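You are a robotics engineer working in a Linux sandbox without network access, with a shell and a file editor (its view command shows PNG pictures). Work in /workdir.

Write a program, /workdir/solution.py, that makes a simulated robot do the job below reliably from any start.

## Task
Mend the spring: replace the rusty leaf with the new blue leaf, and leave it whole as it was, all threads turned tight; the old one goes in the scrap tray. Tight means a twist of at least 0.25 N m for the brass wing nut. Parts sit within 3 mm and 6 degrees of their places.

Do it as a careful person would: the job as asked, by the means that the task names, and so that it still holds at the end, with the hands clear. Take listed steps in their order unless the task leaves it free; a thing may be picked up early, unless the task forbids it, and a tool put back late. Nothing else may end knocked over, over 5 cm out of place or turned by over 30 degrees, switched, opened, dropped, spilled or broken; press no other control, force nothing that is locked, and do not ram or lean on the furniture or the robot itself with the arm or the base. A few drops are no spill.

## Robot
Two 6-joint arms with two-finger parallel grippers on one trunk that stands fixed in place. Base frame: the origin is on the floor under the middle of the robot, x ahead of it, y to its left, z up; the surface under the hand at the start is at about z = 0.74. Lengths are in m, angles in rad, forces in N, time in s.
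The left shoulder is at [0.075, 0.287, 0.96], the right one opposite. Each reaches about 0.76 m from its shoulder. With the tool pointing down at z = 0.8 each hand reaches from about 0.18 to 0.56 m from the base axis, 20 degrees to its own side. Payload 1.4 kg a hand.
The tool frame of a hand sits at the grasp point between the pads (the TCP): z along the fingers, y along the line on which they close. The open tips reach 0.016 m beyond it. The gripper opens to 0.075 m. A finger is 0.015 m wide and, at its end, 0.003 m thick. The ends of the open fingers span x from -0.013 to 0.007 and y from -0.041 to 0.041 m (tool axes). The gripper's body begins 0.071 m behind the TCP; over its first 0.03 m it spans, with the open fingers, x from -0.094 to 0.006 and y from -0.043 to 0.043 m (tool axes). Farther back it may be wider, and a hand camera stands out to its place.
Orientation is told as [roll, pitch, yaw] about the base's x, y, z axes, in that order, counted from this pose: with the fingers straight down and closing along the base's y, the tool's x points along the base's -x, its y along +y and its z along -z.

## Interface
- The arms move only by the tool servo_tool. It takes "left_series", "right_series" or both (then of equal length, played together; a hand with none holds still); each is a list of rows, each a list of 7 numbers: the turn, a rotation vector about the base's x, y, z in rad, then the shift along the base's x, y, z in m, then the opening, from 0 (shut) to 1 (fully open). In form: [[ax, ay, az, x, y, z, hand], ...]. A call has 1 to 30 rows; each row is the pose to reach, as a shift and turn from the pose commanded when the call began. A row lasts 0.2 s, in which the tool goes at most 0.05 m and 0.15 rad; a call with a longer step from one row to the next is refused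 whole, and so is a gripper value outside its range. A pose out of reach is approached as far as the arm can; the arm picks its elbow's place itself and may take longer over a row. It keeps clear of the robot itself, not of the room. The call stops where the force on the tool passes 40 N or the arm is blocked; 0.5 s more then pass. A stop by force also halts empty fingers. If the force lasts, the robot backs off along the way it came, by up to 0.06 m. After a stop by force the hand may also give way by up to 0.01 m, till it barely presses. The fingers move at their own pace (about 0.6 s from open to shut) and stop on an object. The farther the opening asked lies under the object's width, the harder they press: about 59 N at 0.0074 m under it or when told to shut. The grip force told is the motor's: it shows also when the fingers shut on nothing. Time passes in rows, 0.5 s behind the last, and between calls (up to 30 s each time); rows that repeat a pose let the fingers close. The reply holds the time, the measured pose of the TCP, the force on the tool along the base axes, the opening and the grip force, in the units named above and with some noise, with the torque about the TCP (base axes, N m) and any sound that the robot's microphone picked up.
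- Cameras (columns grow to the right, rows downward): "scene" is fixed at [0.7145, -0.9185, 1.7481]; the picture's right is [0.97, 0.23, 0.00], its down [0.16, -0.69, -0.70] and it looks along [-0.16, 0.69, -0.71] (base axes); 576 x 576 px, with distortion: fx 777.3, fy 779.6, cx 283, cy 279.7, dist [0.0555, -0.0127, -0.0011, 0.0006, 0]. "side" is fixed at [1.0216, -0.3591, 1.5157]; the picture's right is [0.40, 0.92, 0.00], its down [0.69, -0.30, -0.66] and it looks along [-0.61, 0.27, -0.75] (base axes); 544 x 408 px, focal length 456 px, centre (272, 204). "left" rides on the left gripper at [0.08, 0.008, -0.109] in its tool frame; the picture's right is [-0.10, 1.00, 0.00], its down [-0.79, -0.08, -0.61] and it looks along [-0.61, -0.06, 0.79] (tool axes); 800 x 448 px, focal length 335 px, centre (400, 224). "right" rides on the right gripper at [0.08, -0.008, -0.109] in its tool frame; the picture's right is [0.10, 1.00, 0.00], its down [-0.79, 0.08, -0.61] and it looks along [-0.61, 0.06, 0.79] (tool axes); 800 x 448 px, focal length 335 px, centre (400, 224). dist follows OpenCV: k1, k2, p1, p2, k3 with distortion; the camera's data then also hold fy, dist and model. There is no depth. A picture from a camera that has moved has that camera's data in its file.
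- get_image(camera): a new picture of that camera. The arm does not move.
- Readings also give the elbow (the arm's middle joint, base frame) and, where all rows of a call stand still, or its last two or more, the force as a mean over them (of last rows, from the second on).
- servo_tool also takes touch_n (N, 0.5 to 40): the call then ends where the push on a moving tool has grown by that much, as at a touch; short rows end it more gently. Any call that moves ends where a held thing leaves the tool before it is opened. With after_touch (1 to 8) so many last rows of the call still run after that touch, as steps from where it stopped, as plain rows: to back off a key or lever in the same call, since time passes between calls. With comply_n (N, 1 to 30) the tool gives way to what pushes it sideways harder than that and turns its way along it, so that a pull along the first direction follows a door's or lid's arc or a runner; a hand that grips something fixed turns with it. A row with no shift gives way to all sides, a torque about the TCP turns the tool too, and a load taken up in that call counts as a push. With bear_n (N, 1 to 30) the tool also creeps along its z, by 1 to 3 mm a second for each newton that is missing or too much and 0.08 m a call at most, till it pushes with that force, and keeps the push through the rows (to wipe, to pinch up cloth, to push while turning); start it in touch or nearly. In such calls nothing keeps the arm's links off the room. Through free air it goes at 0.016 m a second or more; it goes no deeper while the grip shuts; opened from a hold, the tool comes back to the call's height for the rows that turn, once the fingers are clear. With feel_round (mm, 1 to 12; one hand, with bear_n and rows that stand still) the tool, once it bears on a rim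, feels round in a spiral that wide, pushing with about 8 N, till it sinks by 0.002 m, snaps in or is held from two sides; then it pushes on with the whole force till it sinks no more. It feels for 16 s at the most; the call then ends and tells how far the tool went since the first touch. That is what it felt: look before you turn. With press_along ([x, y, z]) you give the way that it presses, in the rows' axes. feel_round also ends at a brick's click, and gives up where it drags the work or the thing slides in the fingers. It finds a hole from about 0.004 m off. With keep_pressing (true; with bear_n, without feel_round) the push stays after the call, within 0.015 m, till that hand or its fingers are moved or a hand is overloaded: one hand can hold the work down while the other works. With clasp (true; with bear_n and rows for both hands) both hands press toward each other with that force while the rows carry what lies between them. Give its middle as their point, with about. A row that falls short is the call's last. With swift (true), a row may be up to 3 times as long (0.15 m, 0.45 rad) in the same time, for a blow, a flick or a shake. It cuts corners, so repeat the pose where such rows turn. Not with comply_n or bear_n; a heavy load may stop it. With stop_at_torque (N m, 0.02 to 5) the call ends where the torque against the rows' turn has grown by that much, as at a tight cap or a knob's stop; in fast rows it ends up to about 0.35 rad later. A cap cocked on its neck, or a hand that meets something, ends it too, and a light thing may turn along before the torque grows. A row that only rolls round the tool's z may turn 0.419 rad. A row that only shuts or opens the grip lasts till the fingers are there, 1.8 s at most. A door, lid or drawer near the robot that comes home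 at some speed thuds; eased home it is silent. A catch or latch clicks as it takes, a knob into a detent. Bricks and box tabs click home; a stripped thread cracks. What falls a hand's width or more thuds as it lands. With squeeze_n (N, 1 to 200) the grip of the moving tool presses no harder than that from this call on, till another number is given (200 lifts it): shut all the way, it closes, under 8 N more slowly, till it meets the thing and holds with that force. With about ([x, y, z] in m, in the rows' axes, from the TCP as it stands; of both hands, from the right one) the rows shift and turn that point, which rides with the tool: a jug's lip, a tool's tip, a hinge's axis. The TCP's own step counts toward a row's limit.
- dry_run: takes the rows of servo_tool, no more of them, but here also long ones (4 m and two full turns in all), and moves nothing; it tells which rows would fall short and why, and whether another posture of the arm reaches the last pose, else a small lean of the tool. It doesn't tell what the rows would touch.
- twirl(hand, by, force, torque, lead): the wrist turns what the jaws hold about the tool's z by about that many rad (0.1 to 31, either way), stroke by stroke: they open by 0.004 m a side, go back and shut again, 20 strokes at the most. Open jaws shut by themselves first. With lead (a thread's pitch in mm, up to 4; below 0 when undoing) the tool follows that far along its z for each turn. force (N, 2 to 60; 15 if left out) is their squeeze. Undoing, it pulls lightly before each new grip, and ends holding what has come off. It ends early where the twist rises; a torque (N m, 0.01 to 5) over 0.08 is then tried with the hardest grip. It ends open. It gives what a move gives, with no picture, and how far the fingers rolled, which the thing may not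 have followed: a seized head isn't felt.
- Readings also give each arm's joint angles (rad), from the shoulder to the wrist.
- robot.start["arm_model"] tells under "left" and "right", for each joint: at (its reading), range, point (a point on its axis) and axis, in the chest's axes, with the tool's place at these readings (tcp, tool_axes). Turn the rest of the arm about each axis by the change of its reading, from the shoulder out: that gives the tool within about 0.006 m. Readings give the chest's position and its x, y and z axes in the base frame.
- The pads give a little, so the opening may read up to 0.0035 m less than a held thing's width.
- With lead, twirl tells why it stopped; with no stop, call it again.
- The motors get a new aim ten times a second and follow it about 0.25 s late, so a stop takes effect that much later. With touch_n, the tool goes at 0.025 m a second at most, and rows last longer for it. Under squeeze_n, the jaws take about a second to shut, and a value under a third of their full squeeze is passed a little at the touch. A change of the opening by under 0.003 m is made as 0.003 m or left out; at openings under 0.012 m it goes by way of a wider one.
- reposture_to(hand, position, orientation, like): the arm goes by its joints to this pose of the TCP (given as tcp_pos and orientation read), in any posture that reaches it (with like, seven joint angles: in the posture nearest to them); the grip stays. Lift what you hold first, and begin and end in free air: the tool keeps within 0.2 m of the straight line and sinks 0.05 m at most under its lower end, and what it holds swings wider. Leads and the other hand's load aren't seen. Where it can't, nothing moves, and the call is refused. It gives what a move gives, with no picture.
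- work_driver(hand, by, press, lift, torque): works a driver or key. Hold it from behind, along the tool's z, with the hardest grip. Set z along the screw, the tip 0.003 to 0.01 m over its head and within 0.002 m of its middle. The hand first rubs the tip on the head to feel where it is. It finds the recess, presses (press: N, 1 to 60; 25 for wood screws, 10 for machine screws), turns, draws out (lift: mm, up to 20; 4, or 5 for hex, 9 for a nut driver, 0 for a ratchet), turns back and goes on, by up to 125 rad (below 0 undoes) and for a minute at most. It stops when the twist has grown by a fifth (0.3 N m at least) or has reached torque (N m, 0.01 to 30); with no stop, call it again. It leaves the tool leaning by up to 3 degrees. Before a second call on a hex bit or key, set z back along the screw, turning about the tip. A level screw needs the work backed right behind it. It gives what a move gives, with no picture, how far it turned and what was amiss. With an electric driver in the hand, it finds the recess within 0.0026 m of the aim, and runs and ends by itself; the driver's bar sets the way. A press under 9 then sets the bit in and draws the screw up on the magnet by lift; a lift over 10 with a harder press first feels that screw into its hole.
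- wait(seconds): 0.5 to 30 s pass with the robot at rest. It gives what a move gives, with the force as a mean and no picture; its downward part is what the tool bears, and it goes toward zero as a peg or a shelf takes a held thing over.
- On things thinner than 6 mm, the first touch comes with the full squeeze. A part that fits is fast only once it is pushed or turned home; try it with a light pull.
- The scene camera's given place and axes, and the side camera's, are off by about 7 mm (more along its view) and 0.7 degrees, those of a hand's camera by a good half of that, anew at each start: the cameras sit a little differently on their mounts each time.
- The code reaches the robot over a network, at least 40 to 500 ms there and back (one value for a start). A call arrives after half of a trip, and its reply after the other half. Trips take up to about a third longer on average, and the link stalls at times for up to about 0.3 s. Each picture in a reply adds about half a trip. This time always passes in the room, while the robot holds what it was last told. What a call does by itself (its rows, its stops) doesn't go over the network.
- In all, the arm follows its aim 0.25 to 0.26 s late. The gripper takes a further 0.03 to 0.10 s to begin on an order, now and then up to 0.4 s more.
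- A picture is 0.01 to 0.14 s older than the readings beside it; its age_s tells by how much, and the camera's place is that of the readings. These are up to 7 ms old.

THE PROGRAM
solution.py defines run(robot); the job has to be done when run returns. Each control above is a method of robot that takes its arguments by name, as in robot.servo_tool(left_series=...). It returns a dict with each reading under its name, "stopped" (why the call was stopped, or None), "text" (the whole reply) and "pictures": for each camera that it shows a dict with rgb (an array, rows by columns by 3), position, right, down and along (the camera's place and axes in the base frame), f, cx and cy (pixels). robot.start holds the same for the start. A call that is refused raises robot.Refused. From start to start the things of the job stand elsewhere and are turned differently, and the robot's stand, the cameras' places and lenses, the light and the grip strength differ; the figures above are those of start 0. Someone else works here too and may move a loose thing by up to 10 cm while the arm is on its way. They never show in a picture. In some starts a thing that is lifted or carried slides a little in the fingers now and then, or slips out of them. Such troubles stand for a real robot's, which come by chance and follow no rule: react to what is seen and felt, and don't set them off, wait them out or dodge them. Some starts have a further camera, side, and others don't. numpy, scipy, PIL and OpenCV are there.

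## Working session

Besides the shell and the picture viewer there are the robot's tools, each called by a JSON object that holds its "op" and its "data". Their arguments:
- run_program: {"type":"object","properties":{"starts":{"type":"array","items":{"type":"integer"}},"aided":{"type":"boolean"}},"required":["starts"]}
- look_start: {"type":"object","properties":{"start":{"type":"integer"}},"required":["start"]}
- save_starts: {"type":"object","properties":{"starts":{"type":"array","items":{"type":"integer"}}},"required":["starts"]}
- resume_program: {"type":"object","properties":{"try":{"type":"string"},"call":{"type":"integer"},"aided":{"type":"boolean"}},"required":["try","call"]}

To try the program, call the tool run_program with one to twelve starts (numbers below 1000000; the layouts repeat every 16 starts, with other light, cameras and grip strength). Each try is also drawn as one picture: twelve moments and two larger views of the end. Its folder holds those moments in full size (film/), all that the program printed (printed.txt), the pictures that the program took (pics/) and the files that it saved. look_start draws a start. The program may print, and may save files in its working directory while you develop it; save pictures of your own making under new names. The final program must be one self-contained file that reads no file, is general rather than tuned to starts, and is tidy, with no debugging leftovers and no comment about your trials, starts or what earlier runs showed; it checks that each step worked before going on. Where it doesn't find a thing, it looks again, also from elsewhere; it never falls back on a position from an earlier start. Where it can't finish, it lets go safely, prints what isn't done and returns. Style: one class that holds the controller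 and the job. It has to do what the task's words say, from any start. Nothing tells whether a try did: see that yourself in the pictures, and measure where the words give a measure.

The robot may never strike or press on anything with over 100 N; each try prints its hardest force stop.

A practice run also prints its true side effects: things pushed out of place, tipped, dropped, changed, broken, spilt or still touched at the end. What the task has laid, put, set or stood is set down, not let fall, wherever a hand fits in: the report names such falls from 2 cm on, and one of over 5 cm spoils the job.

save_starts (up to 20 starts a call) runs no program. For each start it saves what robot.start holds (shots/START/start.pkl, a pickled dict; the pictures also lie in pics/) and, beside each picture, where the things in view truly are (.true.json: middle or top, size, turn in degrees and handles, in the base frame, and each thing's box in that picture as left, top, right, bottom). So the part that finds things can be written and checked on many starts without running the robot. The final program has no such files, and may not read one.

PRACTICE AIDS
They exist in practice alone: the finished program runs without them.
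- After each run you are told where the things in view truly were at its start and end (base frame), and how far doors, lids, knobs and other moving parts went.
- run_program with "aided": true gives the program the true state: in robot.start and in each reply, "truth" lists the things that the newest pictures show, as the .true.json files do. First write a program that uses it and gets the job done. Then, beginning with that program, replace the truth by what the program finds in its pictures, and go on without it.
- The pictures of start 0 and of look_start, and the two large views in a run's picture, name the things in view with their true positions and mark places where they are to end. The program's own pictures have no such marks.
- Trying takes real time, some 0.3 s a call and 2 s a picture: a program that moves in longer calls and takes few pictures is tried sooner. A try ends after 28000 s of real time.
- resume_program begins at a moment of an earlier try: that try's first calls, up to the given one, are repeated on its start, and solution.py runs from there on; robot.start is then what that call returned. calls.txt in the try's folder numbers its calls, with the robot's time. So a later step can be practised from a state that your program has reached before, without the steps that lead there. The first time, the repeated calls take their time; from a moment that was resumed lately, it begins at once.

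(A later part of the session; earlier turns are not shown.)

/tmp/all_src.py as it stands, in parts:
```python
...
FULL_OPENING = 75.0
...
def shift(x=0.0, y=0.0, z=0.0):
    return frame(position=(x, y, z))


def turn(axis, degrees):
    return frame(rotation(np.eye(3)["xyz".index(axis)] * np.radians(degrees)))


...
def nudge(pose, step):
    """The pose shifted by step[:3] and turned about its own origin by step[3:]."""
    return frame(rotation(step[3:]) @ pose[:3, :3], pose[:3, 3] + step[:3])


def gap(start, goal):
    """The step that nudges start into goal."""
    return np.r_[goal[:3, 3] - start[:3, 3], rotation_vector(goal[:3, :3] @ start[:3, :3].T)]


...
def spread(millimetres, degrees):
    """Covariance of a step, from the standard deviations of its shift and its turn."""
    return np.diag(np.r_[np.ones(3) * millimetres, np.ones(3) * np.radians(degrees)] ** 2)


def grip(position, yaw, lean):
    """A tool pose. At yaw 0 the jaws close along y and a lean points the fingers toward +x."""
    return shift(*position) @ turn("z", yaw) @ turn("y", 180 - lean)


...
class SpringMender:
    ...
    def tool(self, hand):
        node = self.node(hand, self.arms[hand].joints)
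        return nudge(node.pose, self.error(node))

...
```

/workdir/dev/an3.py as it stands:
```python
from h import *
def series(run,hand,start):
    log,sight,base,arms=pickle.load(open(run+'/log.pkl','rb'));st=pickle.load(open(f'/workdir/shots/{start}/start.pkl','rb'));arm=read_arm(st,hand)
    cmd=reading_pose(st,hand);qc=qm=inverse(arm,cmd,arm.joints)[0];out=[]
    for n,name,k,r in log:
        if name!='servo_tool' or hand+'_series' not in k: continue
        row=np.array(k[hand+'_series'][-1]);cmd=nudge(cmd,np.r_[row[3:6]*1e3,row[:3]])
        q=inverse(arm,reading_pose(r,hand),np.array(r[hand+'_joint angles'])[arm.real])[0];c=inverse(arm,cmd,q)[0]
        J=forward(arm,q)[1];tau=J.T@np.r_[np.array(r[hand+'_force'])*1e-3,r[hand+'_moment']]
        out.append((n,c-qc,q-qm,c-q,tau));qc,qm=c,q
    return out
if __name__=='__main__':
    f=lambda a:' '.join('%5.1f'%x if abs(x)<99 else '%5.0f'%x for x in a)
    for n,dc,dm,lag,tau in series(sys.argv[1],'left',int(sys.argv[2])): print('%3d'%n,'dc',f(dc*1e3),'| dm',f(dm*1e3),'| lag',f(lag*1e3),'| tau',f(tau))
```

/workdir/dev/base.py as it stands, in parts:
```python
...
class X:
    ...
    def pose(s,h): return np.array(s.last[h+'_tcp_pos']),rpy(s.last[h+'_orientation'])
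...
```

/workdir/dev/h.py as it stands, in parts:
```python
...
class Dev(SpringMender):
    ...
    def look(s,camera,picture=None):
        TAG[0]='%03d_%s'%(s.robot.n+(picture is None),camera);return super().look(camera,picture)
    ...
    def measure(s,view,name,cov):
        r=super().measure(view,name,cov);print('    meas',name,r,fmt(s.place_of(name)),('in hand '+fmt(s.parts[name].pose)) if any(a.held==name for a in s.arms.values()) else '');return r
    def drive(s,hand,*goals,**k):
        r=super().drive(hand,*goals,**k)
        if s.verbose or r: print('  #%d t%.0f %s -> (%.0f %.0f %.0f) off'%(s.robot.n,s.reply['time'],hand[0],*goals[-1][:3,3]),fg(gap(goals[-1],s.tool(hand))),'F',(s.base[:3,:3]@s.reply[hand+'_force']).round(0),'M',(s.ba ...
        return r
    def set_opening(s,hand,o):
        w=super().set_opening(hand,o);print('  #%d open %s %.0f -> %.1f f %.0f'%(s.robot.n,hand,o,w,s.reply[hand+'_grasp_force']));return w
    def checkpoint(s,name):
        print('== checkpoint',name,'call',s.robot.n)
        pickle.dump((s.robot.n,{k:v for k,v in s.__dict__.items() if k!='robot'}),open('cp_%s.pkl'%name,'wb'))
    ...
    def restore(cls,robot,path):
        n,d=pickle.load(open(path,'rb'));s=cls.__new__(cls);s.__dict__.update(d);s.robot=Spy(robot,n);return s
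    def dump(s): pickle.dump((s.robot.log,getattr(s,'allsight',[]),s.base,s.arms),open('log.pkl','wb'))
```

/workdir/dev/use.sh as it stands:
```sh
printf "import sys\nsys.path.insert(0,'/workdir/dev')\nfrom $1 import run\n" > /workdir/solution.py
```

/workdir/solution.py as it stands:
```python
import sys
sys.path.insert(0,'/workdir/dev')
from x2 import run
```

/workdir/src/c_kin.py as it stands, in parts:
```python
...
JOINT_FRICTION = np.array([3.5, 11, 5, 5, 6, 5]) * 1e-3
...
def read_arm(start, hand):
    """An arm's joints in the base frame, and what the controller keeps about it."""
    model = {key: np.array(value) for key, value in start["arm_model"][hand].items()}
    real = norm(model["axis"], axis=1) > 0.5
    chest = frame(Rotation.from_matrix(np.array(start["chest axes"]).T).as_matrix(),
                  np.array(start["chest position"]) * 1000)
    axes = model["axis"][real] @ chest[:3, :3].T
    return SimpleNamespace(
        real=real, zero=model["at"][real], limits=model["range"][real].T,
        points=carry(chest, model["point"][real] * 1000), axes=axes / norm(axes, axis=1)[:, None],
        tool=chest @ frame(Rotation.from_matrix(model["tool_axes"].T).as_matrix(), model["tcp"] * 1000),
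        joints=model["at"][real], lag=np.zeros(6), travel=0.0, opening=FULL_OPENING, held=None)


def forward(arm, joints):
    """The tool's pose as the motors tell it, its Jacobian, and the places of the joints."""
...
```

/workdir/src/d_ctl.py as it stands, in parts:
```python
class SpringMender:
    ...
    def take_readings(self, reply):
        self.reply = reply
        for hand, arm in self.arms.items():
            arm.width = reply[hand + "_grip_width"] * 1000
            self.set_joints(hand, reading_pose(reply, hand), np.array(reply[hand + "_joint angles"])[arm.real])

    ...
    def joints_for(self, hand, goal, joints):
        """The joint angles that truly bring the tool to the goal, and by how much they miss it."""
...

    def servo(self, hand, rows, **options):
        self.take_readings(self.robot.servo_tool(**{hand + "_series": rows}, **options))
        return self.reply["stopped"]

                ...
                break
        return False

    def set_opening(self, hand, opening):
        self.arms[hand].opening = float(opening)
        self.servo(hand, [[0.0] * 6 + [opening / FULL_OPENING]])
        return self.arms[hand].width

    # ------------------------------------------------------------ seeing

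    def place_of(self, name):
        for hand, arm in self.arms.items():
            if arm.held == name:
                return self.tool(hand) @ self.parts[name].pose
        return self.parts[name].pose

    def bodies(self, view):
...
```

{"op": "run_program", "data": {"starts": [0,10], "aided": true}}

```text
start 0: the program crashed; ended at 47 s after 21 calls; force stops 1, the hardest at 40 N; side effects: none; picture: runs/009_start0/film.png
truly, at the start (base frame, m): long black leaf middle [0.47, 0.046, 0.804], turned -45.0 degrees; blue leaf middle [0.281, 0.096, 0.749], turned -50.0 degrees; short black leaf middle [0.47, 0.046, 0.826], turned -45.0 degrees; red clip pin middle [0.389, 0.118, 0.824], turned -45.0 degrees; red clip pin middle [0.542, -0.035, 0.824], turned -45.0 degrees; brass wing nut middle [0.47, 0.046, 0.844], turned -45.0 degrees; rusty leaf middle [0.47, 0.046, 0.815], turned -45.0 degrees; scrap top [0.566, -0.24, 0.744], turned -45.0 degrees; scrap tray middle [0.566, -0.24, 0.752], turned -45.0 degrees
truly, at the end (base frame, m): long black leaf middle [0.47, 0.046, 0.804], turned -45.0 degrees; blue leaf middle [0.281, 0.096, 0.749], turned -50.0 degrees; short black leaf middle [0.47, 0.046, 0.826], turned -45.0 degrees; red clip pin middle [0.389, 0.118, 0.824], turned -45.0 degrees; red clip pin middle [0.542, -0.035, 0.824], turned -45.0 degrees; brass wing nut middle [0.47, 0.046, 0.844], turned -45.0 degrees; rusty leaf middle [0.47, 0.046, 0.815], turned -45.0 degrees; scrap top [0.566, -0.24, 0.744], turned -45.0 degrees; leaflet middle [0.69, 0.267, 0.873], turned -39.0 degrees; scrap tray middle [0.566, -0.24, 0.752], turned -45.0 degrees
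Traceback (most recent call last):
  File "/workdir/dev/x2.py", line 21, in run
    go(f(s.qc+.7*(qg-arm.joints)));e.append(gap(G,s.tool(h))[:3])
    ~~^^^^^^^^^^^^^^^^^^^^^^^^^^^^
  File "/workdir/dev/x2.py", line 7, in go
    s.servo(h,[[*map(float,g[3:]),*map(float,g[:3]/1e3),1.] for g in(gap(P0,forward(arm,q)[0]) for q in qs)]);s.qc=qs[-1]
    ~~~~~~~^^^^^^^^^^^^^^^^^^^^^^^^^^^^^^^^^^^^^^^^^^^^^^^^^^^^^^^^^^^^^^^^^^^^^^^^^^^^^^^^^^^^^^^^^^^^^^^^^^
  File "/tmp/all_src.py", line 618, in servo
    self.take_readings(self.robot.servo_tool(**{hand + "_series": rows}, **options))
                       ~~~~~~~~~~~~~~~~~~~~~^^^^^^^^^^^^^^^^^^^^^^^^^^^^^^^^^^^^^^^
  File "/workdir/dev/h.py", line 30, in g
    s.n+=1;r=f(**k);s.log.append((s.n,name,k,{a:b for a,b in r.items() if a not in('pictures','arm_model')}));s.last=r;return r
             ~^^^^^
Refused: row 1 steps farther than a row can; nothing moved

start 10: the program ran to its end; ended at 771 s after 289 calls; force stops 0; side effects: none; picture: runs/009_start10/film.png
truly, at the start (base frame, m): long black leaf middle [0.47, 0.046, 0.804], turned -45.0 degrees; blue leaf middle [0.259, 0.111, 0.749], turned -38.0 degrees; short black leaf middle [0.47, 0.046, 0.826], turned -45.0 degrees; red clip pin middle [0.389, 0.118, 0.824], turned -45.0 degrees; red clip pin middle [0.542, -0.035, 0.824], turned -45.0 degrees; brass wing nut middle [0.47, 0.046, 0.844], turned -45.0 degrees; rusty leaf middle [0.47, 0.046, 0.815], turned -45.0 degrees; scrap top [0.566, -0.24, 0.744], turned -45.0 degrees; scrap tray middle [0.566, -0.24, 0.752], turned -45.0 degrees; leaflet middle [0.594, 0.259, 0.873], turned -45.0 degrees
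truly, at the end (base frame, m): long black leaf middle [0.47, 0.046, 0.804], turned -45.0 degrees; blue leaf middle [0.259, 0.111, 0.749], turned -38.0 degrees; short black leaf middle [0.47, 0.046, 0.826], turned -45.0 degrees; red clip pin middle [0.389, 0.118, 0.824], turned -45.0 degrees; red clip pin middle [0.542, -0.035, 0.824], turned -45.0 degrees; brass wing nut middle [0.47, 0.046, 0.844], turned -45.0 degrees; rusty leaf middle [0.47, 0.046, 0.815], turned -45.0 degrees; scrap top [0.566, -0.24, 0.744], turned -45.0 degrees; leaflet middle [0.594, 0.259, 0.873], turned -45.0 degrees; scrap tray middle [0.566, -0.24, 0.752], turned -45.0 degrees
plain   rms [6.92 7.56 2.8  1.75 1.47 1.63 2.02] frac<.7 0.13 frac<1 0.2 mean after first [-0.84  0.61 -2.8 ]
jit     rms [7.87 4.6  1.56 1.27 0.78 1.23 1.76] frac<.7 0.27 frac<1 0.53 mean after first [-0.39 -0.32  2.34]
d1      rms [4.93 3.32 2.12 1.86 2.66 2.08 2.09] frac<.7 0.1 frac<1 0.27 mean after first [-0.46 -0.01 -0.67]
d2      rms [7.31 1.06 1.95 2.18 2.04 2.33 2.34] frac<.7 0.03 frac<1 0.2 mean after first [-0.11  0.29 -0.66]
d1slow  rms [10.44  2.91  2.84  2.6   2.31  1.2   1.28] frac<.7 0.07 frac<1 0.27 mean after first [-0.41  0.17 -1.98]
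ramp    rms [5.37 5.01 2.74 1.33 1.89 1.46 1.6 ] frac<.7 0.2 frac<1 0.37 mean after first [-0.19  0.02  2.27]
```

```bash
cd /workdir; cat > dev/x3.py <<'EOF'
from h import *
def run(robot):
    s=Dev.restore(robot,'/workdir/runs/008_start0/cp_nut1.pkl');h='left';arm=s.arms[h];nut=s.parts['nut'];t0=time.time()
    def G(yaw,z): return shift(z=z)@turn('z',yaw)@grip((-1.5,0,20),0,12)
    def arc(a,b,z0,z1): return [G(y,z) for y,z in np.linspace((a,z0),(b,z1),int(abs(b-a)/7)+2)[1:]]
    try:
        for k in range(24):
            s.set_opening(h,62);v=s.look(h);nut.pose=shift(z=nut.pose[2,3]+.7)@turn('z',110);s.measure(v,'nut',spread((.2,.2,1.5),(.5,.5,10)));z=nut.pose[2,3]
            s.drive(h,*arc(110,-70,z+4,z+4),G(-70,z+2),G(-70,z))
            s.set_opening(h,0);z0=s.tool(h)[2,3];s.drive(h,*arc(-70,110,z,z+3));s.drive(h,G(110,z+10),stride=3)
            print('RISE',k,s.tool(h)[2,3]-z0,time.time()-t0,[l for l in s.reply['text'].split('\n') if 'sound' in l or 'hear' in l])
            if s.tool(h)[2,3]-z0>6: break
            s.drive(h,G(110,z),stride=5)
        nut.pose=inv(s.tool(h))@s.tool(h)@inv(G(0,0));arm.held='nut'
        s.drive(h,G(110,125));v=s.look(h);s.measure(v,'nut',spread(2,5))
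        s.checkpoint('nut2')
    finally: s.dump()
EOF
sh dev/use.sh x3
```

```text
(no output)
```

{"op": "resume_program", "data": {"try": "008_start0", "call": 118, "aided": true}}

```text
start 0: the program ran to its end; ended at 254 s after 22 calls; force stops 0; side effects: none; picture: runs/010_start0/film.png
truly, at the start (base frame, m): long black leaf middle [0.47, 0.046, 0.804], turned -45.0 degrees; blue leaf middle [0.281, 0.096, 0.749], turned -50.0 degrees; short black leaf middle [0.47, 0.046, 0.826], turned -45.0 degrees; red clip pin middle [0.389, 0.118, 0.824], turned -45.0 degrees; red clip pin middle [0.542, -0.035, 0.824], turned -45.0 degrees; brass wing nut middle [0.47, 0.046, 0.844], turned -45.0 degrees; rusty leaf middle [0.47, 0.046, 0.815], turned -45.0 degrees; scrap top [0.566, -0.24, 0.744], turned -45.0 degrees; scrap tray middle [0.566, -0.24, 0.752], turned -45.0 degrees
truly, at the end (base frame, m): long black leaf middle [0.47, 0.046, 0.804], turned -45.0 degrees; blue leaf middle [0.281, 0.096, 0.749], turned -50.0 degrees; short black leaf middle [0.47, 0.046, 0.826], turned -45.0 degrees; red clip pin middle [0.37, -0.012, 0.747], turned -45.0 degrees; red clip pin middle [0.542, -0.035, 0.824], turned -45.0 degrees; brass wing nut middle [0.47, 0.046, 0.849], turned -48.0 degrees; rusty leaf middle [0.47, 0.046, 0.815], turned -45.0 degrees; scrap top [0.566, -0.24, 0.744], turned -45.0 degrees; leaflet middle [0.69, 0.267, 0.873], turned -39.0 degrees; scrap tray middle [0.566, -0.24, 0.752], turned -45.0 degrees
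t204 l -> (-1 1 115) off [1.3 -1.0 -1.2 | 0.20 -0.11 0.12] F [2. 1. 1.] M [0.02 0.07 0.04] w 62.1 
  #122 open left 0 -> 19.8 f 59
  #123 t211 l -> (1 -1 118) off [0.1 -1.6 -6.5 | -1.08 1.63 -0.04] F [-7. -0. -3.] M [-0.13 -0.51 -0.1 ] w 19.9 
  #124 t213 l -> (1 -1 125) off [-0.5 -1.7 -12.0 | -0.52 1.17 0.18] F [-1. -0. -6.] M [-0.16 -0.51 -0.02] w 19.8 
RISE 0 3.842759056126255 11.820358276367188 []
  #125 t214 l -> (1 -1 115) off [0.1 -1.1 -1.4 | -0.05 0.10 0.13] F [ 6.  1. -5.] M [-0.13 -0.01  0.08] w 19.8 
  #126 open left 62 -> 62.3 f 0
    fit 127_left stand n 1583 score 0.89 agree 0.78 [0.3 -0.5 1.4 | 0.09 -0.08 -0.13] 0.7s
    fit 127_left nut n 164 score 0.97 agree 0.85 [0.1 0.2 0.3 | -0.42 -0.62 -3.01] 0.1s
    meas nut True (-0.2 0.0 96.4 | -0.4 -0.6 107.0) 
  #128 t224 l -> (-1 1 116) off [2.5 -0.3 7.3 | -0.31 1.05 -0.09] F [1. 2. 2.] M [0.05 0.05 0.04] w 62.3 
  #129 open left 0 -> 0.0 f 45
  #130 t231 l -> (1 -1 119) off [3.0 8.0 4.4 | 2.40 -3.88 0.42] F [-5.  1.  4.] M [-0.03  0.07 -0.09] w 0.0 
  #131 t232 l -> (1 -1 126) off [3.2 5.8 -2.2 | 1.33 -0.51 0.36] F [-5. -0.  3.] M [ 0.09  0.01 -0.02] w 0.0 
RISE 1 -2.9004705077677215 22.358316898345947 []
  #132 t234 l -> (1 -1 116) off [4.2 5.4 7.1 | 1.29 -0.99 0.16] F [3. 3. 9.] M [ 0.03  0.13 -0.04] w 0.0 
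  #133 open left 62 -> 61.4 f 0
    fit 134_left stand n 1462 score 0.85 agree 0.80 [-0.2 -5.2 -2.0 | -0.75 0.25 -0.53] 0.8s
    fit 134_left nut n 115 score 0.74 agree 0.51 [0.0 0.0 -0.9 | -0.23 -0.25 10.12] 0.1s
    meas nut True (-0.0 0.0 96.3 | -0.3 -0.2 120.1) 
  #135 t243 l -> (-1 1 116) off [-30.1 -14.2 -3.6 | 5.76 -10.54 1.04] F [-4. -1. 14.] M [ 0.02 -0.12  0.16] w 61.4 
  #136 open left 0 -> 6.2 f 59
  #137 t249 l -> (1 -1 119) off [0.1 -3.8 8.7 | 4.74 -12.83 -92.68] F [ 1. -0.  0.] M [-0.02 -0.02 -0.01] w 0.0 stopped in row 15 (left hand): the held thing left the tool; the commanded pose is now the measured one
  #138 t252 l -> (1 -1 126) off [-2.5 -0.8 -0.8 | -0.71 -0.05 0.07] F [-6. -1. -0.] M [ 0.01 -0.02 -0.04] w 0.0 
RISE 2 6.956908523265852 34.931437492370605 []
  #139 t254 l -> (1 -1 145) off [1.8 0.6 -2.9 | -0.09 -0.07 0.17] F [-2.  1. -0.] M [-0.01 -0.01 -0.03] w 0.0 
    fit 140_left stand n 1439 score 0.89 agree 0.80 [0.7 -1.6 -0.3 | -0.09 -0.08 -0.16] 0.7s
    fit 140_left nut n 118 score 0.72 agree 0.33 [-0.8 -3.3 -0.2 | 9.15 -16.07 4.82] 0.1s
    meas nut False (1.4 2.0 121.8 | 0.0 -0.0 110.3) in hand (2.7 -0.0 19.9 | 180.0 -12.0 180.0)
== checkpoint nut2 call 140
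```

```bash
cd /workdir; grep -E 'RISE|meas|checkp' runs/010_start0/printed.txt; tail -12 runs/010_start0/printed.txt | cut -c1-150
```

```text
    meas nut True (-0.2 0.1 95.5 | -0.2 -0.5 107.8) 
RISE 0 3.842759056126255 11.820358276367188 []
    meas nut True (-0.2 0.0 96.4 | -0.4 -0.6 107.0) 
RISE 1 -2.9004705077677215 22.358316898345947 []
    meas nut True (-0.0 0.0 96.3 | -0.3 -0.2 120.1) 
  #137 t249 l -> (1 -1 119) off [0.1 -3.8 8.7 | 4.74 -12.83 -92.68] F [ 1. -0.  0.] M [-0.02 -0.02 -0.01] w 0.0 stopped in row 15 (left hand): the held thing left the tool; the commanded pose is now the measured one
RISE 2 6.956908523265852 34.931437492370605 []
    meas nut False (1.4 2.0 121.8 | 0.0 -0.0 110.3) in hand (2.7 -0.0 19.9 | 180.0 -12.0 180.0)
== checkpoint nut2 call 140
    fit 134_left nut n 115 score 0.74 agree 0.51 [0.0 0.0 -0.9 | -0.23 -0.25 10.12] 0.1s
    meas nut True (-0.0 0.0 96.3 | -0.3 -0.2 120.1) 
  #135 t243 l -> (-1 1 116) off [-30.1 -14.2 -3.6 | 5.76 -10.54 1.04] F [-4. -1. 14.] M [ 0.02 -0.12  0.16] w 61.4 
  #136 open left 0 -> 6.2 f 59
  #137 t249 l -> (1 -1 119) off [0.1 -3.8 8.7 | 4.74 -12.83 -92.68] F [ 1. -0.  0.] M [-0.02 -0.02 -0.01] w 0.0 stopped in row 15 (left hand): the hel
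  #138 t252 l -> (1 -1 126) off [-2.5 -0.8 -0.8 | -0.71 -0.05 0.07] F [-6. -1. -0.] M [ 0.01 -0.02 -0.04] w 0.0 
RISE 2 6.956908523265852 34.931437492370605 []
  #139 t254 l -> (1 -1 145) off [1.8 0.6 -2.9 | -0.09 -0.07 0.17] F [-2.  1. -0.] M [-0.01 -0.01 -0.03] w 0.0 
    fit 140_left stand n 1439 score 0.89 agree 0.80 [0.7 -1.6 -0.3 | -0.09 -0.08 -0.16] 0.7s
    fit 140_left nut n 118 score 0.72 agree 0.33 [-0.8 -3.3 -0.2 | 9.15 -16.07 4.82] 0.1s
    meas nut False (1.4 2.0 121.8 | 0.0 -0.0 110.3) in hand (2.7 -0.0 19.9 | 180.0 -12.0 180.0)
== checkpoint nut2 call 140
```

```bash
cd /workdir; python3 - <<'EOF'
import sys;sys.path.insert(0,'dev')
from an3 import *
S=series('runs/009_start10','left',10)
f=lambda a:' '.join('%5.1f'%x if abs(x)<99 else '%5.0f'%x for x in a)
for i in list(range(0,16))+list(range(40,64)):
    n,dc,dm,lag,tau=S[i];print(['plain','jit','d1','d2','d1s','ramp'][i//8%6].ljust(5),i%8,'dc',f(dc[:4]*1e3),'| dm',f(dm[:4]*1e3),'| lag',f(lag*1e3),'| tau',f(tau[:4]))
A=np.array([np.r_[dc,lag] for k,(n,dc,dm,lag,tau) in enumerate(S) if k%8<2])
for j in range(6):
    m=np.abs(A[:,j])>.03;sg=np.sign(A[m,j]);l=A[m,6+j]*1e3
    print(j,'pos %.1f+-%.1f neg %.1f+-%.1f'%(l[sg>0].mean(),l[sg>0].std(),l[sg<0].mean(),l[sg<0].std()),(sg>0).sum(),(sg<0).sum())
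EOF
```

```text
plain 0 dc  1022   867  -980 -66.2 | dm  1022   857  -980 -48.0 | lag   0.4  10.1  -0.2 -18.2  -2.4  -0.3 | tau   0.3   1.0   1.8   1.9
plain 1 dc  41.6 -51.4   216  -168 | dm  36.5 -30.1   209  -180 | lag   5.6 -11.2   6.9  -6.0   6.4   6.8 | tau  -0.2  -0.7  -1.3  -1.2
plain 2 dc   0.0  -0.0   0.0  -0.0 | dm   0.1  -0.6   1.1  -0.5 | lag   5.5 -10.7   5.9  -5.5   6.4   6.7 | tau   0.2  -0.8  -1.1  -0.9
plain 3 dc   3.7  -7.1   3.4  -3.5 | dm   3.5  -3.1   4.9  -6.5 | lag   5.6 -14.7   4.3  -2.6   8.2   9.4 | tau  -0.3  -0.6  -1.1  -0.9
plain 4 dc   1.3  -4.9  -0.1   1.0 | dm   1.7  -2.6   3.6  -3.3 | lag   5.2 -17.0   0.6   1.7  10.9   7.9 | tau  -0.1  -0.4  -1.2  -1.3
plain 5 dc   0.1  -3.1  -2.6   3.3 | dm   2.1  -4.1  -2.7   3.7 | lag   3.1 -16.1   0.7   1.3   7.2   7.3 | tau   0.2   0.3  -0.1  -0.3
plain 6 dc  -1.4  -0.3  -0.7   0.7 | dm  -0.0   0.0  -0.5   0.4 | lag   1.7 -16.3   0.5   1.6   5.4   6.9 | tau  -0.1   0.5  -0.1  -0.5
plain 7 dc  -1.4  -0.3  -0.4   0.4 | dm  -0.6  -0.5   0.4   0.1 | lag   0.8 -16.2  -0.4   1.9   3.8   7.1 | tau  -0.6   0.2  -0.3  -0.5
jit   0 dc -16.1   126  -356   243 | dm -10.6   115  -360   243 | lag  -4.6  -4.6   3.3   1.5   4.0   5.7 | tau   0.6   0.5   1.2   1.6
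jit   1 dc -20.9  -135   360  -195 | dm -21.9  -131   391  -201 | lag  -3.6  -9.3 -28.4   7.6   2.5  -5.6 | tau   0.3   0.4  -0.3  -0.7
jit   2 dc   0.0  -0.0   0.0  -0.0 | dm  -0.3   1.4 -27.9   9.6 | lag  -3.3 -10.7  -0.5  -2.0   0.7  -6.2 | tau  -0.2   0.4   0.3   0.1
jit   3 dc  -2.4  -7.1  -1.1  -1.1 | dm  -1.2  -2.4  -5.6   2.1 | lag  -4.6 -15.4   4.0  -5.1   1.8  -8.7 | tau   0.1   0.3  -0.1  -0.4
jit   4 dc  -1.6  -5.5   2.8  -2.5 | dm  -3.3  -4.7   6.2  -6.6 | lag  -2.9 -16.2   0.6  -1.0   2.5  -1.0 | tau   0.3   0.3   0.0  -0.3
jit   5 dc   0.7  -2.2  -1.5   2.1 | dm   0.1  -2.5  -1.1   1.4 | lag  -2.2 -15.9   0.1  -0.3   2.8  -1.2 | tau   0.2   1.2   0.8   0.2
jit   6 dc   0.6  -0.5  -0.8   1.2 | dm   0.3  -0.1  -0.6   0.7 | lag  -1.9 -16.3  -0.1   0.1   3.1  -0.3 | tau  -0.0   0.0  -0.4  -0.5
jit   7 dc   0.4  -0.4  -0.4   0.6 | dm  -0.4  -1.5   1.9  -0.5 | lag  -1.0 -15.2  -2.3   1.2   3.5   1.1 | tau  -0.1   0.1  -0.3  -0.5
ramp  0 dc  14.2  65.5  -176  70.9 | dm   8.4  60.5  -160  62.1 | lag   5.8   8.4 -20.4   9.7  -5.9  -6.1 | tau  -0.8   1.1   1.5   1.4
ramp  1 dc -11.9 -80.3   270  -191 | dm  -3.2 -69.1   267  -191 | lag  -2.9  -2.8 -17.6   9.5  -7.7  -8.5 | tau   0.3  -1.3  -2.2  -1.9
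ramp  2 dc  -0.0  -0.0   0.0  -0.0 | dm  -0.1  -0.9   2.1  -1.2 | lag  -2.9  -1.9 -19.7  10.7  -7.7  -8.5 | tau   0.4  -0.6  -1.5  -1.5
ramp  3 dc  -2.1  -0.9 -14.5   7.8 | dm  -1.5   5.3 -15.1   8.5 | lag  -3.5  -8.1 -19.1  10.1  -8.1  -4.0 | tau   0.5   0.3  -0.0  -0.2
ramp  4 dc  -1.0  -4.6  -3.9   1.9 | dm  -1.3   3.3 -28.1  16.4 | lag  -3.2 -16.0   5.1  -4.4  -8.5  -2.7 | tau   0.3   0.3   0.3   0.2
ramp  5 dc  -0.1  -6.9  15.7  -9.6 | dm   0.3  -4.0   7.3  -6.0 | lag  -3.6 -18.9  13.5  -8.0  -8.5  -1.4 | tau  -0.1   0.2  -0.7  -1.0
ramp  6 dc  -0.3  -4.1  10.6  -5.3 | dm  -1.2 -11.8  28.7 -14.1 | lag  -2.7 -11.2  -4.7   0.8  -7.6  -1.1 | tau   0.4  -1.1  -1.7  -1.4
ramp  7 dc   0.5   4.1  -9.5   4.5 | dm   0.6   1.0  -2.3   1.1 | lag  -2.8  -8.1 -11.9   4.2  -6.8   0.9 | tau   0.3   0.4   0.2  -0.1
plain 0 dc   7.3  50.3  -253   197 | dm   1.0  38.2  -248   191 | lag   3.5   4.0 -16.4  10.1  -4.4  -6.2 | tau   0.4  -0.6  -1.1  -1.2
plain 1 dc  -9.4 -91.3   289  -197 | dm  -2.5 -72.1   268  -188 | lag  -3.3 -15.2   4.2   0.8  -6.2  -4.0 | tau  -0.0  -1.0  -1.9  -1.7
plain 2 dc  -0.0  -0.0   0.0  -0.0 | dm  -0.2  -0.4   1.6  -1.1 | lag  -3.2 -14.8   2.7   1.9  -6.2  -3.8 | tau   0.2  -1.0  -1.8  -1.6
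plain 3 dc  -2.3 -10.0   1.2   1.6 | dm  -1.4  -3.5   1.9   4.6 | lag  -4.0 -21.3   1.9  -1.1 -10.3  -5.2 | tau   0.4  -0.1  -0.6  -0.7
plain 4 dc  -1.3  -7.5  -0.2  -1.6 | dm  -2.5 -14.4   4.6  -5.0 | lag  -2.9 -14.4  -2.9   2.3  -5.7  -0.8 | tau   0.0  -0.9  -1.4  -1.1
plain 5 dc   0.4   2.5  -3.4   1.9 | dm   0.2   0.4  -1.1   0.7 | lag  -2.6 -12.3  -5.2   3.5  -3.7   1.6 | tau   0.5   0.2  -0.7  -1.0
plain 6 dc   0.3   2.3  -2.7   1.4 | dm  -1.6   2.9  -8.9   8.0 | lag  -0.7 -12.9   1.0  -3.1  -1.9   3.7 | tau   0.2   0.1  -0.4  -0.6
plain 7 dc   1.4   0.2   3.6  -4.2 | dm   0.6  -0.6   2.2  -3.7 | lag   0.0 -12.2   2.4  -3.5  -0.1   5.2 | tau   0.1  -0.4  -0.6  -0.5
jit   0 dc  10.2   8.9 -71.0   121 | dm   7.9  -1.0 -58.7   110 | lag   2.3  -2.3 -10.0   7.4   2.6   4.7 | tau  -0.1  -0.8  -1.2  -1.0
jit   1 dc  -3.1  57.6  15.4 -73.4 | dm  -0.9  39.2   6.7 -64.7 | lag   0.1  16.1  -1.3  -1.3   3.4   1.1 | tau  -0.4  -0.3   0.1   0.4
jit   2 dc   0.0   0.0  -0.0   0.0 | dm   0.5   0.6   9.2  -7.7 | lag  -0.4  15.5 -10.5   6.4   2.3   0.3 | tau   0.0   0.3   1.3   1.4
jit   3 dc  -0.4  11.3  -8.1   4.8 | dm  -0.4  11.5  -5.0   3.1 | lag  -0.4  15.3 -13.7   8.2   3.1   1.5 | tau  -0.5  -0.1   0.4   0.5
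jit   4 dc  -0.1   3.2  -4.6   2.7 | dm  -0.0   8.0 -13.8   5.8 | lag  -0.4  10.6  -4.5   5.0   4.1   2.4 | tau  -0.0   0.1   0.5   0.5
jit   5 dc  -0.1  -2.3   5.0  -1.4 | dm  -0.8  -3.0   9.5  -6.6 | lag   0.3  11.2  -9.1  10.3   5.2   4.1 | tau  -0.2  -0.2  -0.2  -0.1
jit   6 dc   0.5  -0.2  -1.7   3.2 | dm   2.4  -0.0   5.1  -2.0 | lag  -1.7  11.0 -15.8  15.5   2.4   0.8 | tau  -0.3  -1.5  -2.2  -1.7
jit   7 dc  -1.2  -0.2  -5.2   4.6 | dm  -0.9   1.8  -5.4   9.5 | lag  -2.0   9.0 -15.6  10.7   2.9  -0.9 | tau  -0.1   0.6   0.8   0.6
0 pos 3.5+-1.5 neg -3.0+-1.2 11 9
1 pos 10.1+-11.1 neg -10.3+-9.3 30 33
2 pos -5.9+-16.3 neg -14.2+-22.4 33 29
3 pos 10.6+-12.4 neg 2.2+-11.1 30 37
4 pos 5.8+-2.2 neg -4.8+-1.8 12 14
5 pos 6.8+-1.8 neg -6.4+-2.1 20 19
```

```bash
cd /workdir; python3 - <<'EOF'
s=open('src/d_ctl.py').read()
a=s.index("    def servo(self");b=s.index("    # ------------------------------------------------------------ seeing")
s=s[:a]+'''    def play(self, hand, commands, **options):
        """Send the arm through these joint angles. Tells why it stopped, if it did."""
        arm = self.arms[hand]
        for first in range(0, len(commands), 30):
            start = forward(arm, arm.command)[0]
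            steps = [gap(start, forward(arm, joints)[0]) for joints in commands[first:first + 30]]
            rows = [[*step[3:].tolist(), *(step[:3] / 1000).tolist(), arm.opening / FULL_OPENING] for step in steps]
            self.take_readings(self.robot.servo_tool(**{hand + "_series": rows}, **options))
            if self.reply["stopped"]:
                arm.command, arm.lead = arm.joints, -arm.sag
                return self.reply["stopped"]
            arm.command = commands[first + len(rows) - 1]
        return None

    def drive(self, hand, *goals, stride=30.0, **options):
        """Go through the goals in straight lines, leading each joint by its friction and its sag."""
        arm = self.arms[hand]
        pose, joints, commands = self.tool(hand), arm.joints, [arm.command]
        for goal in goals:
            way = gap(pose, goal)
            count = max(int(max(norm(way[:3]) / stride, norm(way[3:]) / 0.13)) + 1, 3 // len(goals))
            for share in np.arange(1, count + 1) / count:
                arm.aim = self.joints_for(hand, nudge(pose, way * share), joints)[0]
                change, joints = (arm.aim - joints) / JOINT_FRICTION, arm.aim
                arm.lead = arm.lead + (np.sign(change) * JOINT_FRICTION - arm.lead) * (1 - np.exp(-0.7 * np.abs(change)))
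                command = arm.aim + arm.lead + arm.sag
                step = gap(forward(arm, commands[-1])[0], forward(arm, command)[0])
                pieces = int(max(norm(step[:3]) / 44, norm(step[3:]) / 0.14)) + 1
                commands += list(np.linspace(commands[-1], command, pieces + 1)[1:])
            pose = goal
        return self.play(hand, commands[1:] + commands[-1:], **options)

    def move(self, hand, *goals, tolerance=None, stride=30.0):
        """Drive through free air, then correct the last pose until it is within the tolerance."""
        arm = self.arms[hand]
        for attempt in range(12):
            if self.drive(hand, *(goals[-1:] if attempt else goals), stride=stride):
                return False
            short = arm.aim - arm.joints
            arm.sag = arm.sag + 0.2 * short
            arm.lead = arm.lead + 0.4 * short
            off = gap(self.tool(hand), goals[-1])
            if tolerance is None or (norm(off[:3] / tolerance) < 1 and norm(off[3:]) < 0.02):
                return True
        return False

    def set_opening(self, hand, opening, **options):
        arm = self.arms[hand]
        arm.opening = float(opening)
        self.play(hand, [arm.command], **options)
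        return arm.width

'''+s[b:]
open('src/d_ctl.py','w').write(s)
s=open('src/c_kin.py').read()
s=s.replace('''        joints=model["at"][real], lag=np.zeros(6), travel=0.0, opening=FULL_OPENING, held=None)''','''        joints=model["at"][real], command=model["at"][real], lead=np.zeros(6), sag=np.zeros(6),
        travel=0.0, opening=FULL_OPENING, held=None)''')
open('src/c_kin.py','w').write(s)
EOF
cat > dev/x3.py <<'EOF'
from h import *
def run(robot):
    s=Dev.restore(robot,'/workdir/runs/008_start0/cp_nut1.pkl');h='left';arm=s.arms[h];nut=s.parts['nut'];t0=time.time()
    for a in s.arms.values(): a.command=a.joints+a.lag;a.lead=a.lag;a.sag=np.zeros(6)
    def G(yaw,z): return shift(z=z)@turn('z',yaw)@grip((-1.5,0,20),0,15)
    def arc(a,b,z0,z1): return [G(y,z) for y,z in np.linspace((a,z0),(b,z1),int(abs(b-a)/7)+2)[1:]]
    try:
        for k in range(24):
            s.set_opening(h,62);v=s.look(h);nut.pose=shift(z=nut.pose[2,3]+.7)@turn('z',110);s.measure(v,'nut',spread((.2,.2,1.5),(.5,.5,10)));z=nut.pose[2,3]
            s.move(h,*arc(110,-70,z+4,z+4),G(-70,z+2),G(-70,z),tolerance=2.5)
            s.set_opening(h,0);z0=s.tool(h)[2,3];s.drive(h,*arc(-70,110,z,z+2));s.drive(h,G(110,z+16),stride=3)
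            print('RISE',k,s.tool(h)[2,3]-z0,time.time()-t0,[l for l in s.reply['text'].split('\n') if 'sound' in l or 'hear' in l])
            if s.tool(h)[2,3]-z0>10: break
            s.drive(h,G(110,z+1),stride=5)
        nut.pose=inv(G(0,0));arm.held='nut'
        s.move(h,G(110,125));v=s.look(h);s.measure(v,'nut',spread(2,5))
        s.checkpoint('nut2')
    finally: s.dump()
EOF
```

```text
(no output)
```

{"op": "resume_program", "data": {"try": "008_start0", "call": 118, "aided": true}}

```text
start 0: the program ran to its end; ended at 379 s after 65 calls; force stops 0; side effects: none; picture: runs/011_start0/film.png
truly, at the start (base frame, m): long black leaf middle [0.47, 0.046, 0.804], turned -45.0 degrees; blue leaf middle [0.281, 0.096, 0.749], turned -50.0 degrees; short black leaf middle [0.47, 0.046, 0.826], turned -45.0 degrees; red clip pin middle [0.389, 0.118, 0.824], turned -45.0 degrees; red clip pin middle [0.542, -0.035, 0.824], turned -45.0 degrees; brass wing nut middle [0.47, 0.046, 0.844], turned -45.0 degrees; rusty leaf middle [0.47, 0.046, 0.815], turned -45.0 degrees; scrap top [0.566, -0.24, 0.744], turned -45.0 degrees; scrap tray middle [0.566, -0.24, 0.752], turned -45.0 degrees
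truly, at the end (base frame, m): long black leaf middle [0.47, 0.046, 0.804], turned -45.0 degrees; blue leaf middle [0.281, 0.096, 0.749], turned -50.0 degrees; short black leaf middle [0.47, 0.046, 0.826], turned -45.0 degrees; red clip pin middle [0.37, -0.012, 0.747], turned -45.0 degrees; red clip pin middle [0.542, -0.035, 0.824], turned -45.0 degrees; brass wing nut middle [0.47, 0.046, 0.853], turned 55.0 degrees; rusty leaf middle [0.47, 0.046, 0.815], turned -45.0 degrees; scrap top [0.566, -0.24, 0.744], turned -45.0 degrees; leaflet middle [0.69, 0.267, 0.873], turned -39.0 degrees; scrap tray middle [0.566, -0.24, 0.752], turned -45.0 degrees
t328 l -> (-1 1 120) off [1.2 0.2 0.6 | -0.07 -0.12 0.09] F [-1.  0.  1.] M [ 0.02 -0.01  0.07] w 61.9 
  #165 open left 0 -> 19.6 f 59
  #166 t336 l -> (1 -1 122) off [-1.0 -0.1 -0.8 | -0.00 0.39 -0.11] F [-7.  0. -1.] M [-0.14 -0.2  -0.06] w 19.5 
  #167 t338 l -> (1 -1 136) off [-1.8 -0.2 -13.3 | -0.12 1.00 0.13] F [-6.  0. -6.] M [-0.01 -0.28 -0.1 ] w 19.5 
RISE 6 2.5992270051924606 84.00446796417236 []
  #168 t339 l -> (1 -1 121) off [-0.3 0.1 0.8 | 0.03 0.40 0.18] F [1. 1. 1.] M [-0.02  0.04  0.01] w 19.5 
  #169 open left 62 -> 62.4 f 0
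    fit 170_left stand n 1604 score 0.88 agree 0.74 [-0.2 -0.8 0.0 | -0.00 0.03 -0.09] 0.7s
    fit 170_left nut n 172 score 0.95 agree 0.80 [0.2 0.2 0.0 | -0.46 -0.02 -9.57] 0.1s
    meas nut True (-0.3 0.1 100.6 | -0.5 -0.1 100.4) 
  #171 t349 l -> (-1 1 121) off [0.6 0.6 2.4 | 0.22 -0.15 -0.08] F [ 0. -0.  2.] M [0.01 0.04 0.06] w 62.4 
  #172 open left 0 -> 19.5 f 59
  #173 t356 l -> (1 -1 123) off [-0.0 -0.1 0.3 | 0.31 0.39 -0.26] F [-6.  0.  1.] M [-0.04  0.03 -0.06] w 19.4 
  #174 t358 l -> (1 -1 137) off [-2.4 -1.0 -4.0 | 0.16 0.98 -0.05] F [-3.  0. -2.] M [ 0.03 -0.02  0.02] w 19.4 
RISE 7 9.840052418595917 96.06299662590027 []
  #175 t360 l -> (1 -1 122) off [-0.1 0.6 1.8 | 0.37 0.29 -0.01] F [6. 1. 3.] M [-0.05  0.21  0.02] w 19.5 
  #176 open left 62 -> 61.7 f 0
    fit 177_left stand n 1580 score 0.89 agree 0.74 [-0.1 0.6 -0.1 | -0.04 -0.07 0.09] 0.8s
    fit 177_left nut n 166 score 0.94 agree 0.83 [0.1 0.1 -0.3 | -0.55 0.18 -10.24] 0.1s
    meas nut True (-0.1 0.1 101.1 | -0.6 0.1 99.8) 
  #178 t369 l -> (-1 1 121) off [-0.8 -0.2 -1.0 | -0.11 0.15 0.00] F [-2. -1.  1.] M [0.02 0.03 0.03] w 61.7 
  #179 open left 0 -> 19.5 f 59
  #180 t374 l -> (1 -1 123) off [12.7 4.4 8.0 | 3.88 -1.92 -78.39] F [-0. -0. -1.] M [ 0.01 -0.1  -0.09] w 0.0 stopped in row 15 (left hand): the held thing left the tool; the commanded pose is now the measured one
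  #181 t377 l -> (1 -1 137) off [-1.1 -1.7 0.1 | -0.10 0.43 -0.38] F [-9. -1. -1.] M [-0.01 -0.04 -0.04] w 0.0 
RISE 8 17.001379690296332 106.14132261276245 []
  #182 t379 l -> (1 -1 145) off [-0.0 -1.2 2.9 | -0.10 0.21 -0.21] F [-6. -0. -1.] M [ 0.03 -0.04 -0.04] w 0.0 
    fit 183_left stand n 1414 score 0.88 agree 0.79 [-0.4 0.3 -0.5 | 0.00 0.05 0.10] 0.7s
    fit 183_left nut n 116 score 0.75 agree 0.38 [-4.8 0.4 -6.2 | -1.30 -5.54 4.02] 0.1s
    meas nut False (0.2 -1.7 128.4 | 0.2 -0.0 109.6) in hand (3.7 0.0 19.7 | 180.0 -15.0 180.0)
== checkpoint nut2 call 183
```

```bash
cd /workdir; grep -E 'RISE|meas|checkp' runs/011_start0/printed.txt; tail -22 runs/011_start0/printed.txt | cut -c1-150
```

```text
    meas nut True (-0.2 0.1 95.5 | -0.2 -0.5 107.8) 
RISE 0 3.9679434058952268 11.48065996170044 []
    meas nut True (-0.3 0.0 96.2 | -0.2 -0.7 107.4) 
RISE 1 3.0821148734237056 24.507187604904175 []
    meas nut True (-0.3 0.1 97.0 | -0.2 -0.6 107.0) 
RISE 2 2.7397013328237563 36.3402783870697 []
    meas nut True (-0.1 0.1 97.7 | -0.3 -0.4 105.9) 
RISE 3 2.6353641723190435 48.059109926223755 []
    meas nut True (-0.2 0.1 98.5 | -0.3 -0.4 105.1) 
RISE 4 2.8883208476775053 60.06206655502319 []
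    meas nut True (-0.1 0.1 99.2 | -0.3 -0.6 103.5) 
RISE 5 2.8919142037201198 72.14270496368408 []
    meas nut True (-0.2 0.1 99.9 | -0.3 -0.4 102.1) 
RISE 6 2.5992270051924606 84.00446796417236 []
    meas nut True (-0.3 0.1 100.6 | -0.5 -0.1 100.4) 
RISE 7 9.840052418595917 96.06299662590027 []
    meas nut True (-0.1 0.1 101.1 | -0.6 0.1 99.8) 
  #180 t374 l -> (1 -1 123) off [12.7 4.4 8.0 | 3.88 -1.92 -78.39] F [-0. -0. -1.] M [ 0.01 -0.1  -0.09] w 0.0 stopped in row 15 (left hand): the held thing left the tool; the commanded pose is now the measured one
RISE 8 17.001379690296332 106.14132261276245 []
    meas nut False (0.2 -1.7 128.4 | 0.2 -0.0 109.6) in hand (3.7 0.0 19.7 | 180.0 -15.0 180.0)
== checkpoint nut2 call 183
    fit 170_left nut n 172 score 0.95 agree 0.80 [0.2 0.2 0.0 | -0.46 -0.02 -9.57] 0.1s
    meas nut True (-0.3 0.1 100.6 | -0.5 -0.1 100.4) 
  #171 t349 l -> (-1 1 121) off [0.6 0.6 2.4 | 0.22 -0.15 -0.08] F [ 0. -0.  2.] M [0.01 0.04 0.06] w 62.4 
  #172 open left 0 -> 19.5 f 59
  #173 t356 l -> (1 -1 123) off [-0.0 -0.1 0.3 | 0.31 0.39 -0.26] F [-6.  0.  1.] M [-0.04  0.03 -0.06] w 19.4 
  #174 t358 l -> (1 -1 137) off [-2.4 -1.0 -4.0 | 0.16 0.98 -0.05] F [-3.  0. -2.] M [ 0.03 -0.02  0.02] w 19.4 
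RISE 7 9.840052418595917 96.06299662590027 []
  #175 t360 l -> (1 -1 122) off [-0.1 0.6 1.8 | 0.37 0.29 -0.01] F [6. 1. 3.] M [-0.05  0.21  0.02] w 19.5 
  #176 open left 62 -> 61.7 f 0
    fit 177_left stand n 1580 score 0.89 agree 0.74 [-0.1 0.6 -0.1 | -0.04 -0.07 0.09] 0.8s
    fit 177_left nut n 166 score 0.94 agree 0.83 [0.1 0.1 -0.3 | -0.55 0.18 -10.24] 0.1s
    meas nut True (-0.1 0.1 101.1 | -0.6 0.1 99.8) 
  #178 t369 l -> (-1 1 121) off [-0.8 -0.2 -1.0 | -0.11 0.15 0.00] F [-2. -1.  1.] M [0.02 0.03 0.03] w 61.7 
  #179 open left 0 -> 19.5 f 59
  #180 t374 l -> (1 -1 123) off [12.7 4.4 8.0 | 3.88 -1.92 -78.39] F [-0. -0. -1.] M [ 0.01 -0.1  -0.09] w 0.0 stopped in row 15 (left hand): the held
  #181 t377 l -> (1 -1 137) off [-1.1 -1.7 0.1 | -0.10 0.43 -0.38] F [-9. -1. -1.] M [-0.01 -0.04 -0.04] w 0.0 
RISE 8 17.001379690296332 106.14132261276245 []
  #182 t379 l -> (1 -1 145) off [-0.0 -1.2 2.9 | -0.10 0.21 -0.21] F [-6. -0. -1.] M [ 0.03 -0.04 -0.04] w 0.0 
    fit 183_left stand n 1414 score 0.88 agree 0.79 [-0.4 0.3 -0.5 | 0.00 0.05 0.10] 0.7s
    fit 183_left nut n 116 score 0.75 agree 0.38 [-4.8 0.4 -6.2 | -1.30 -5.54 4.02] 0.1s
    meas nut False (0.2 -1.7 128.4 | 0.2 -0.0 109.6) in hand (3.7 0.0 19.7 | 180.0 -15.0 180.0)
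== checkpoint nut2 call 183
```

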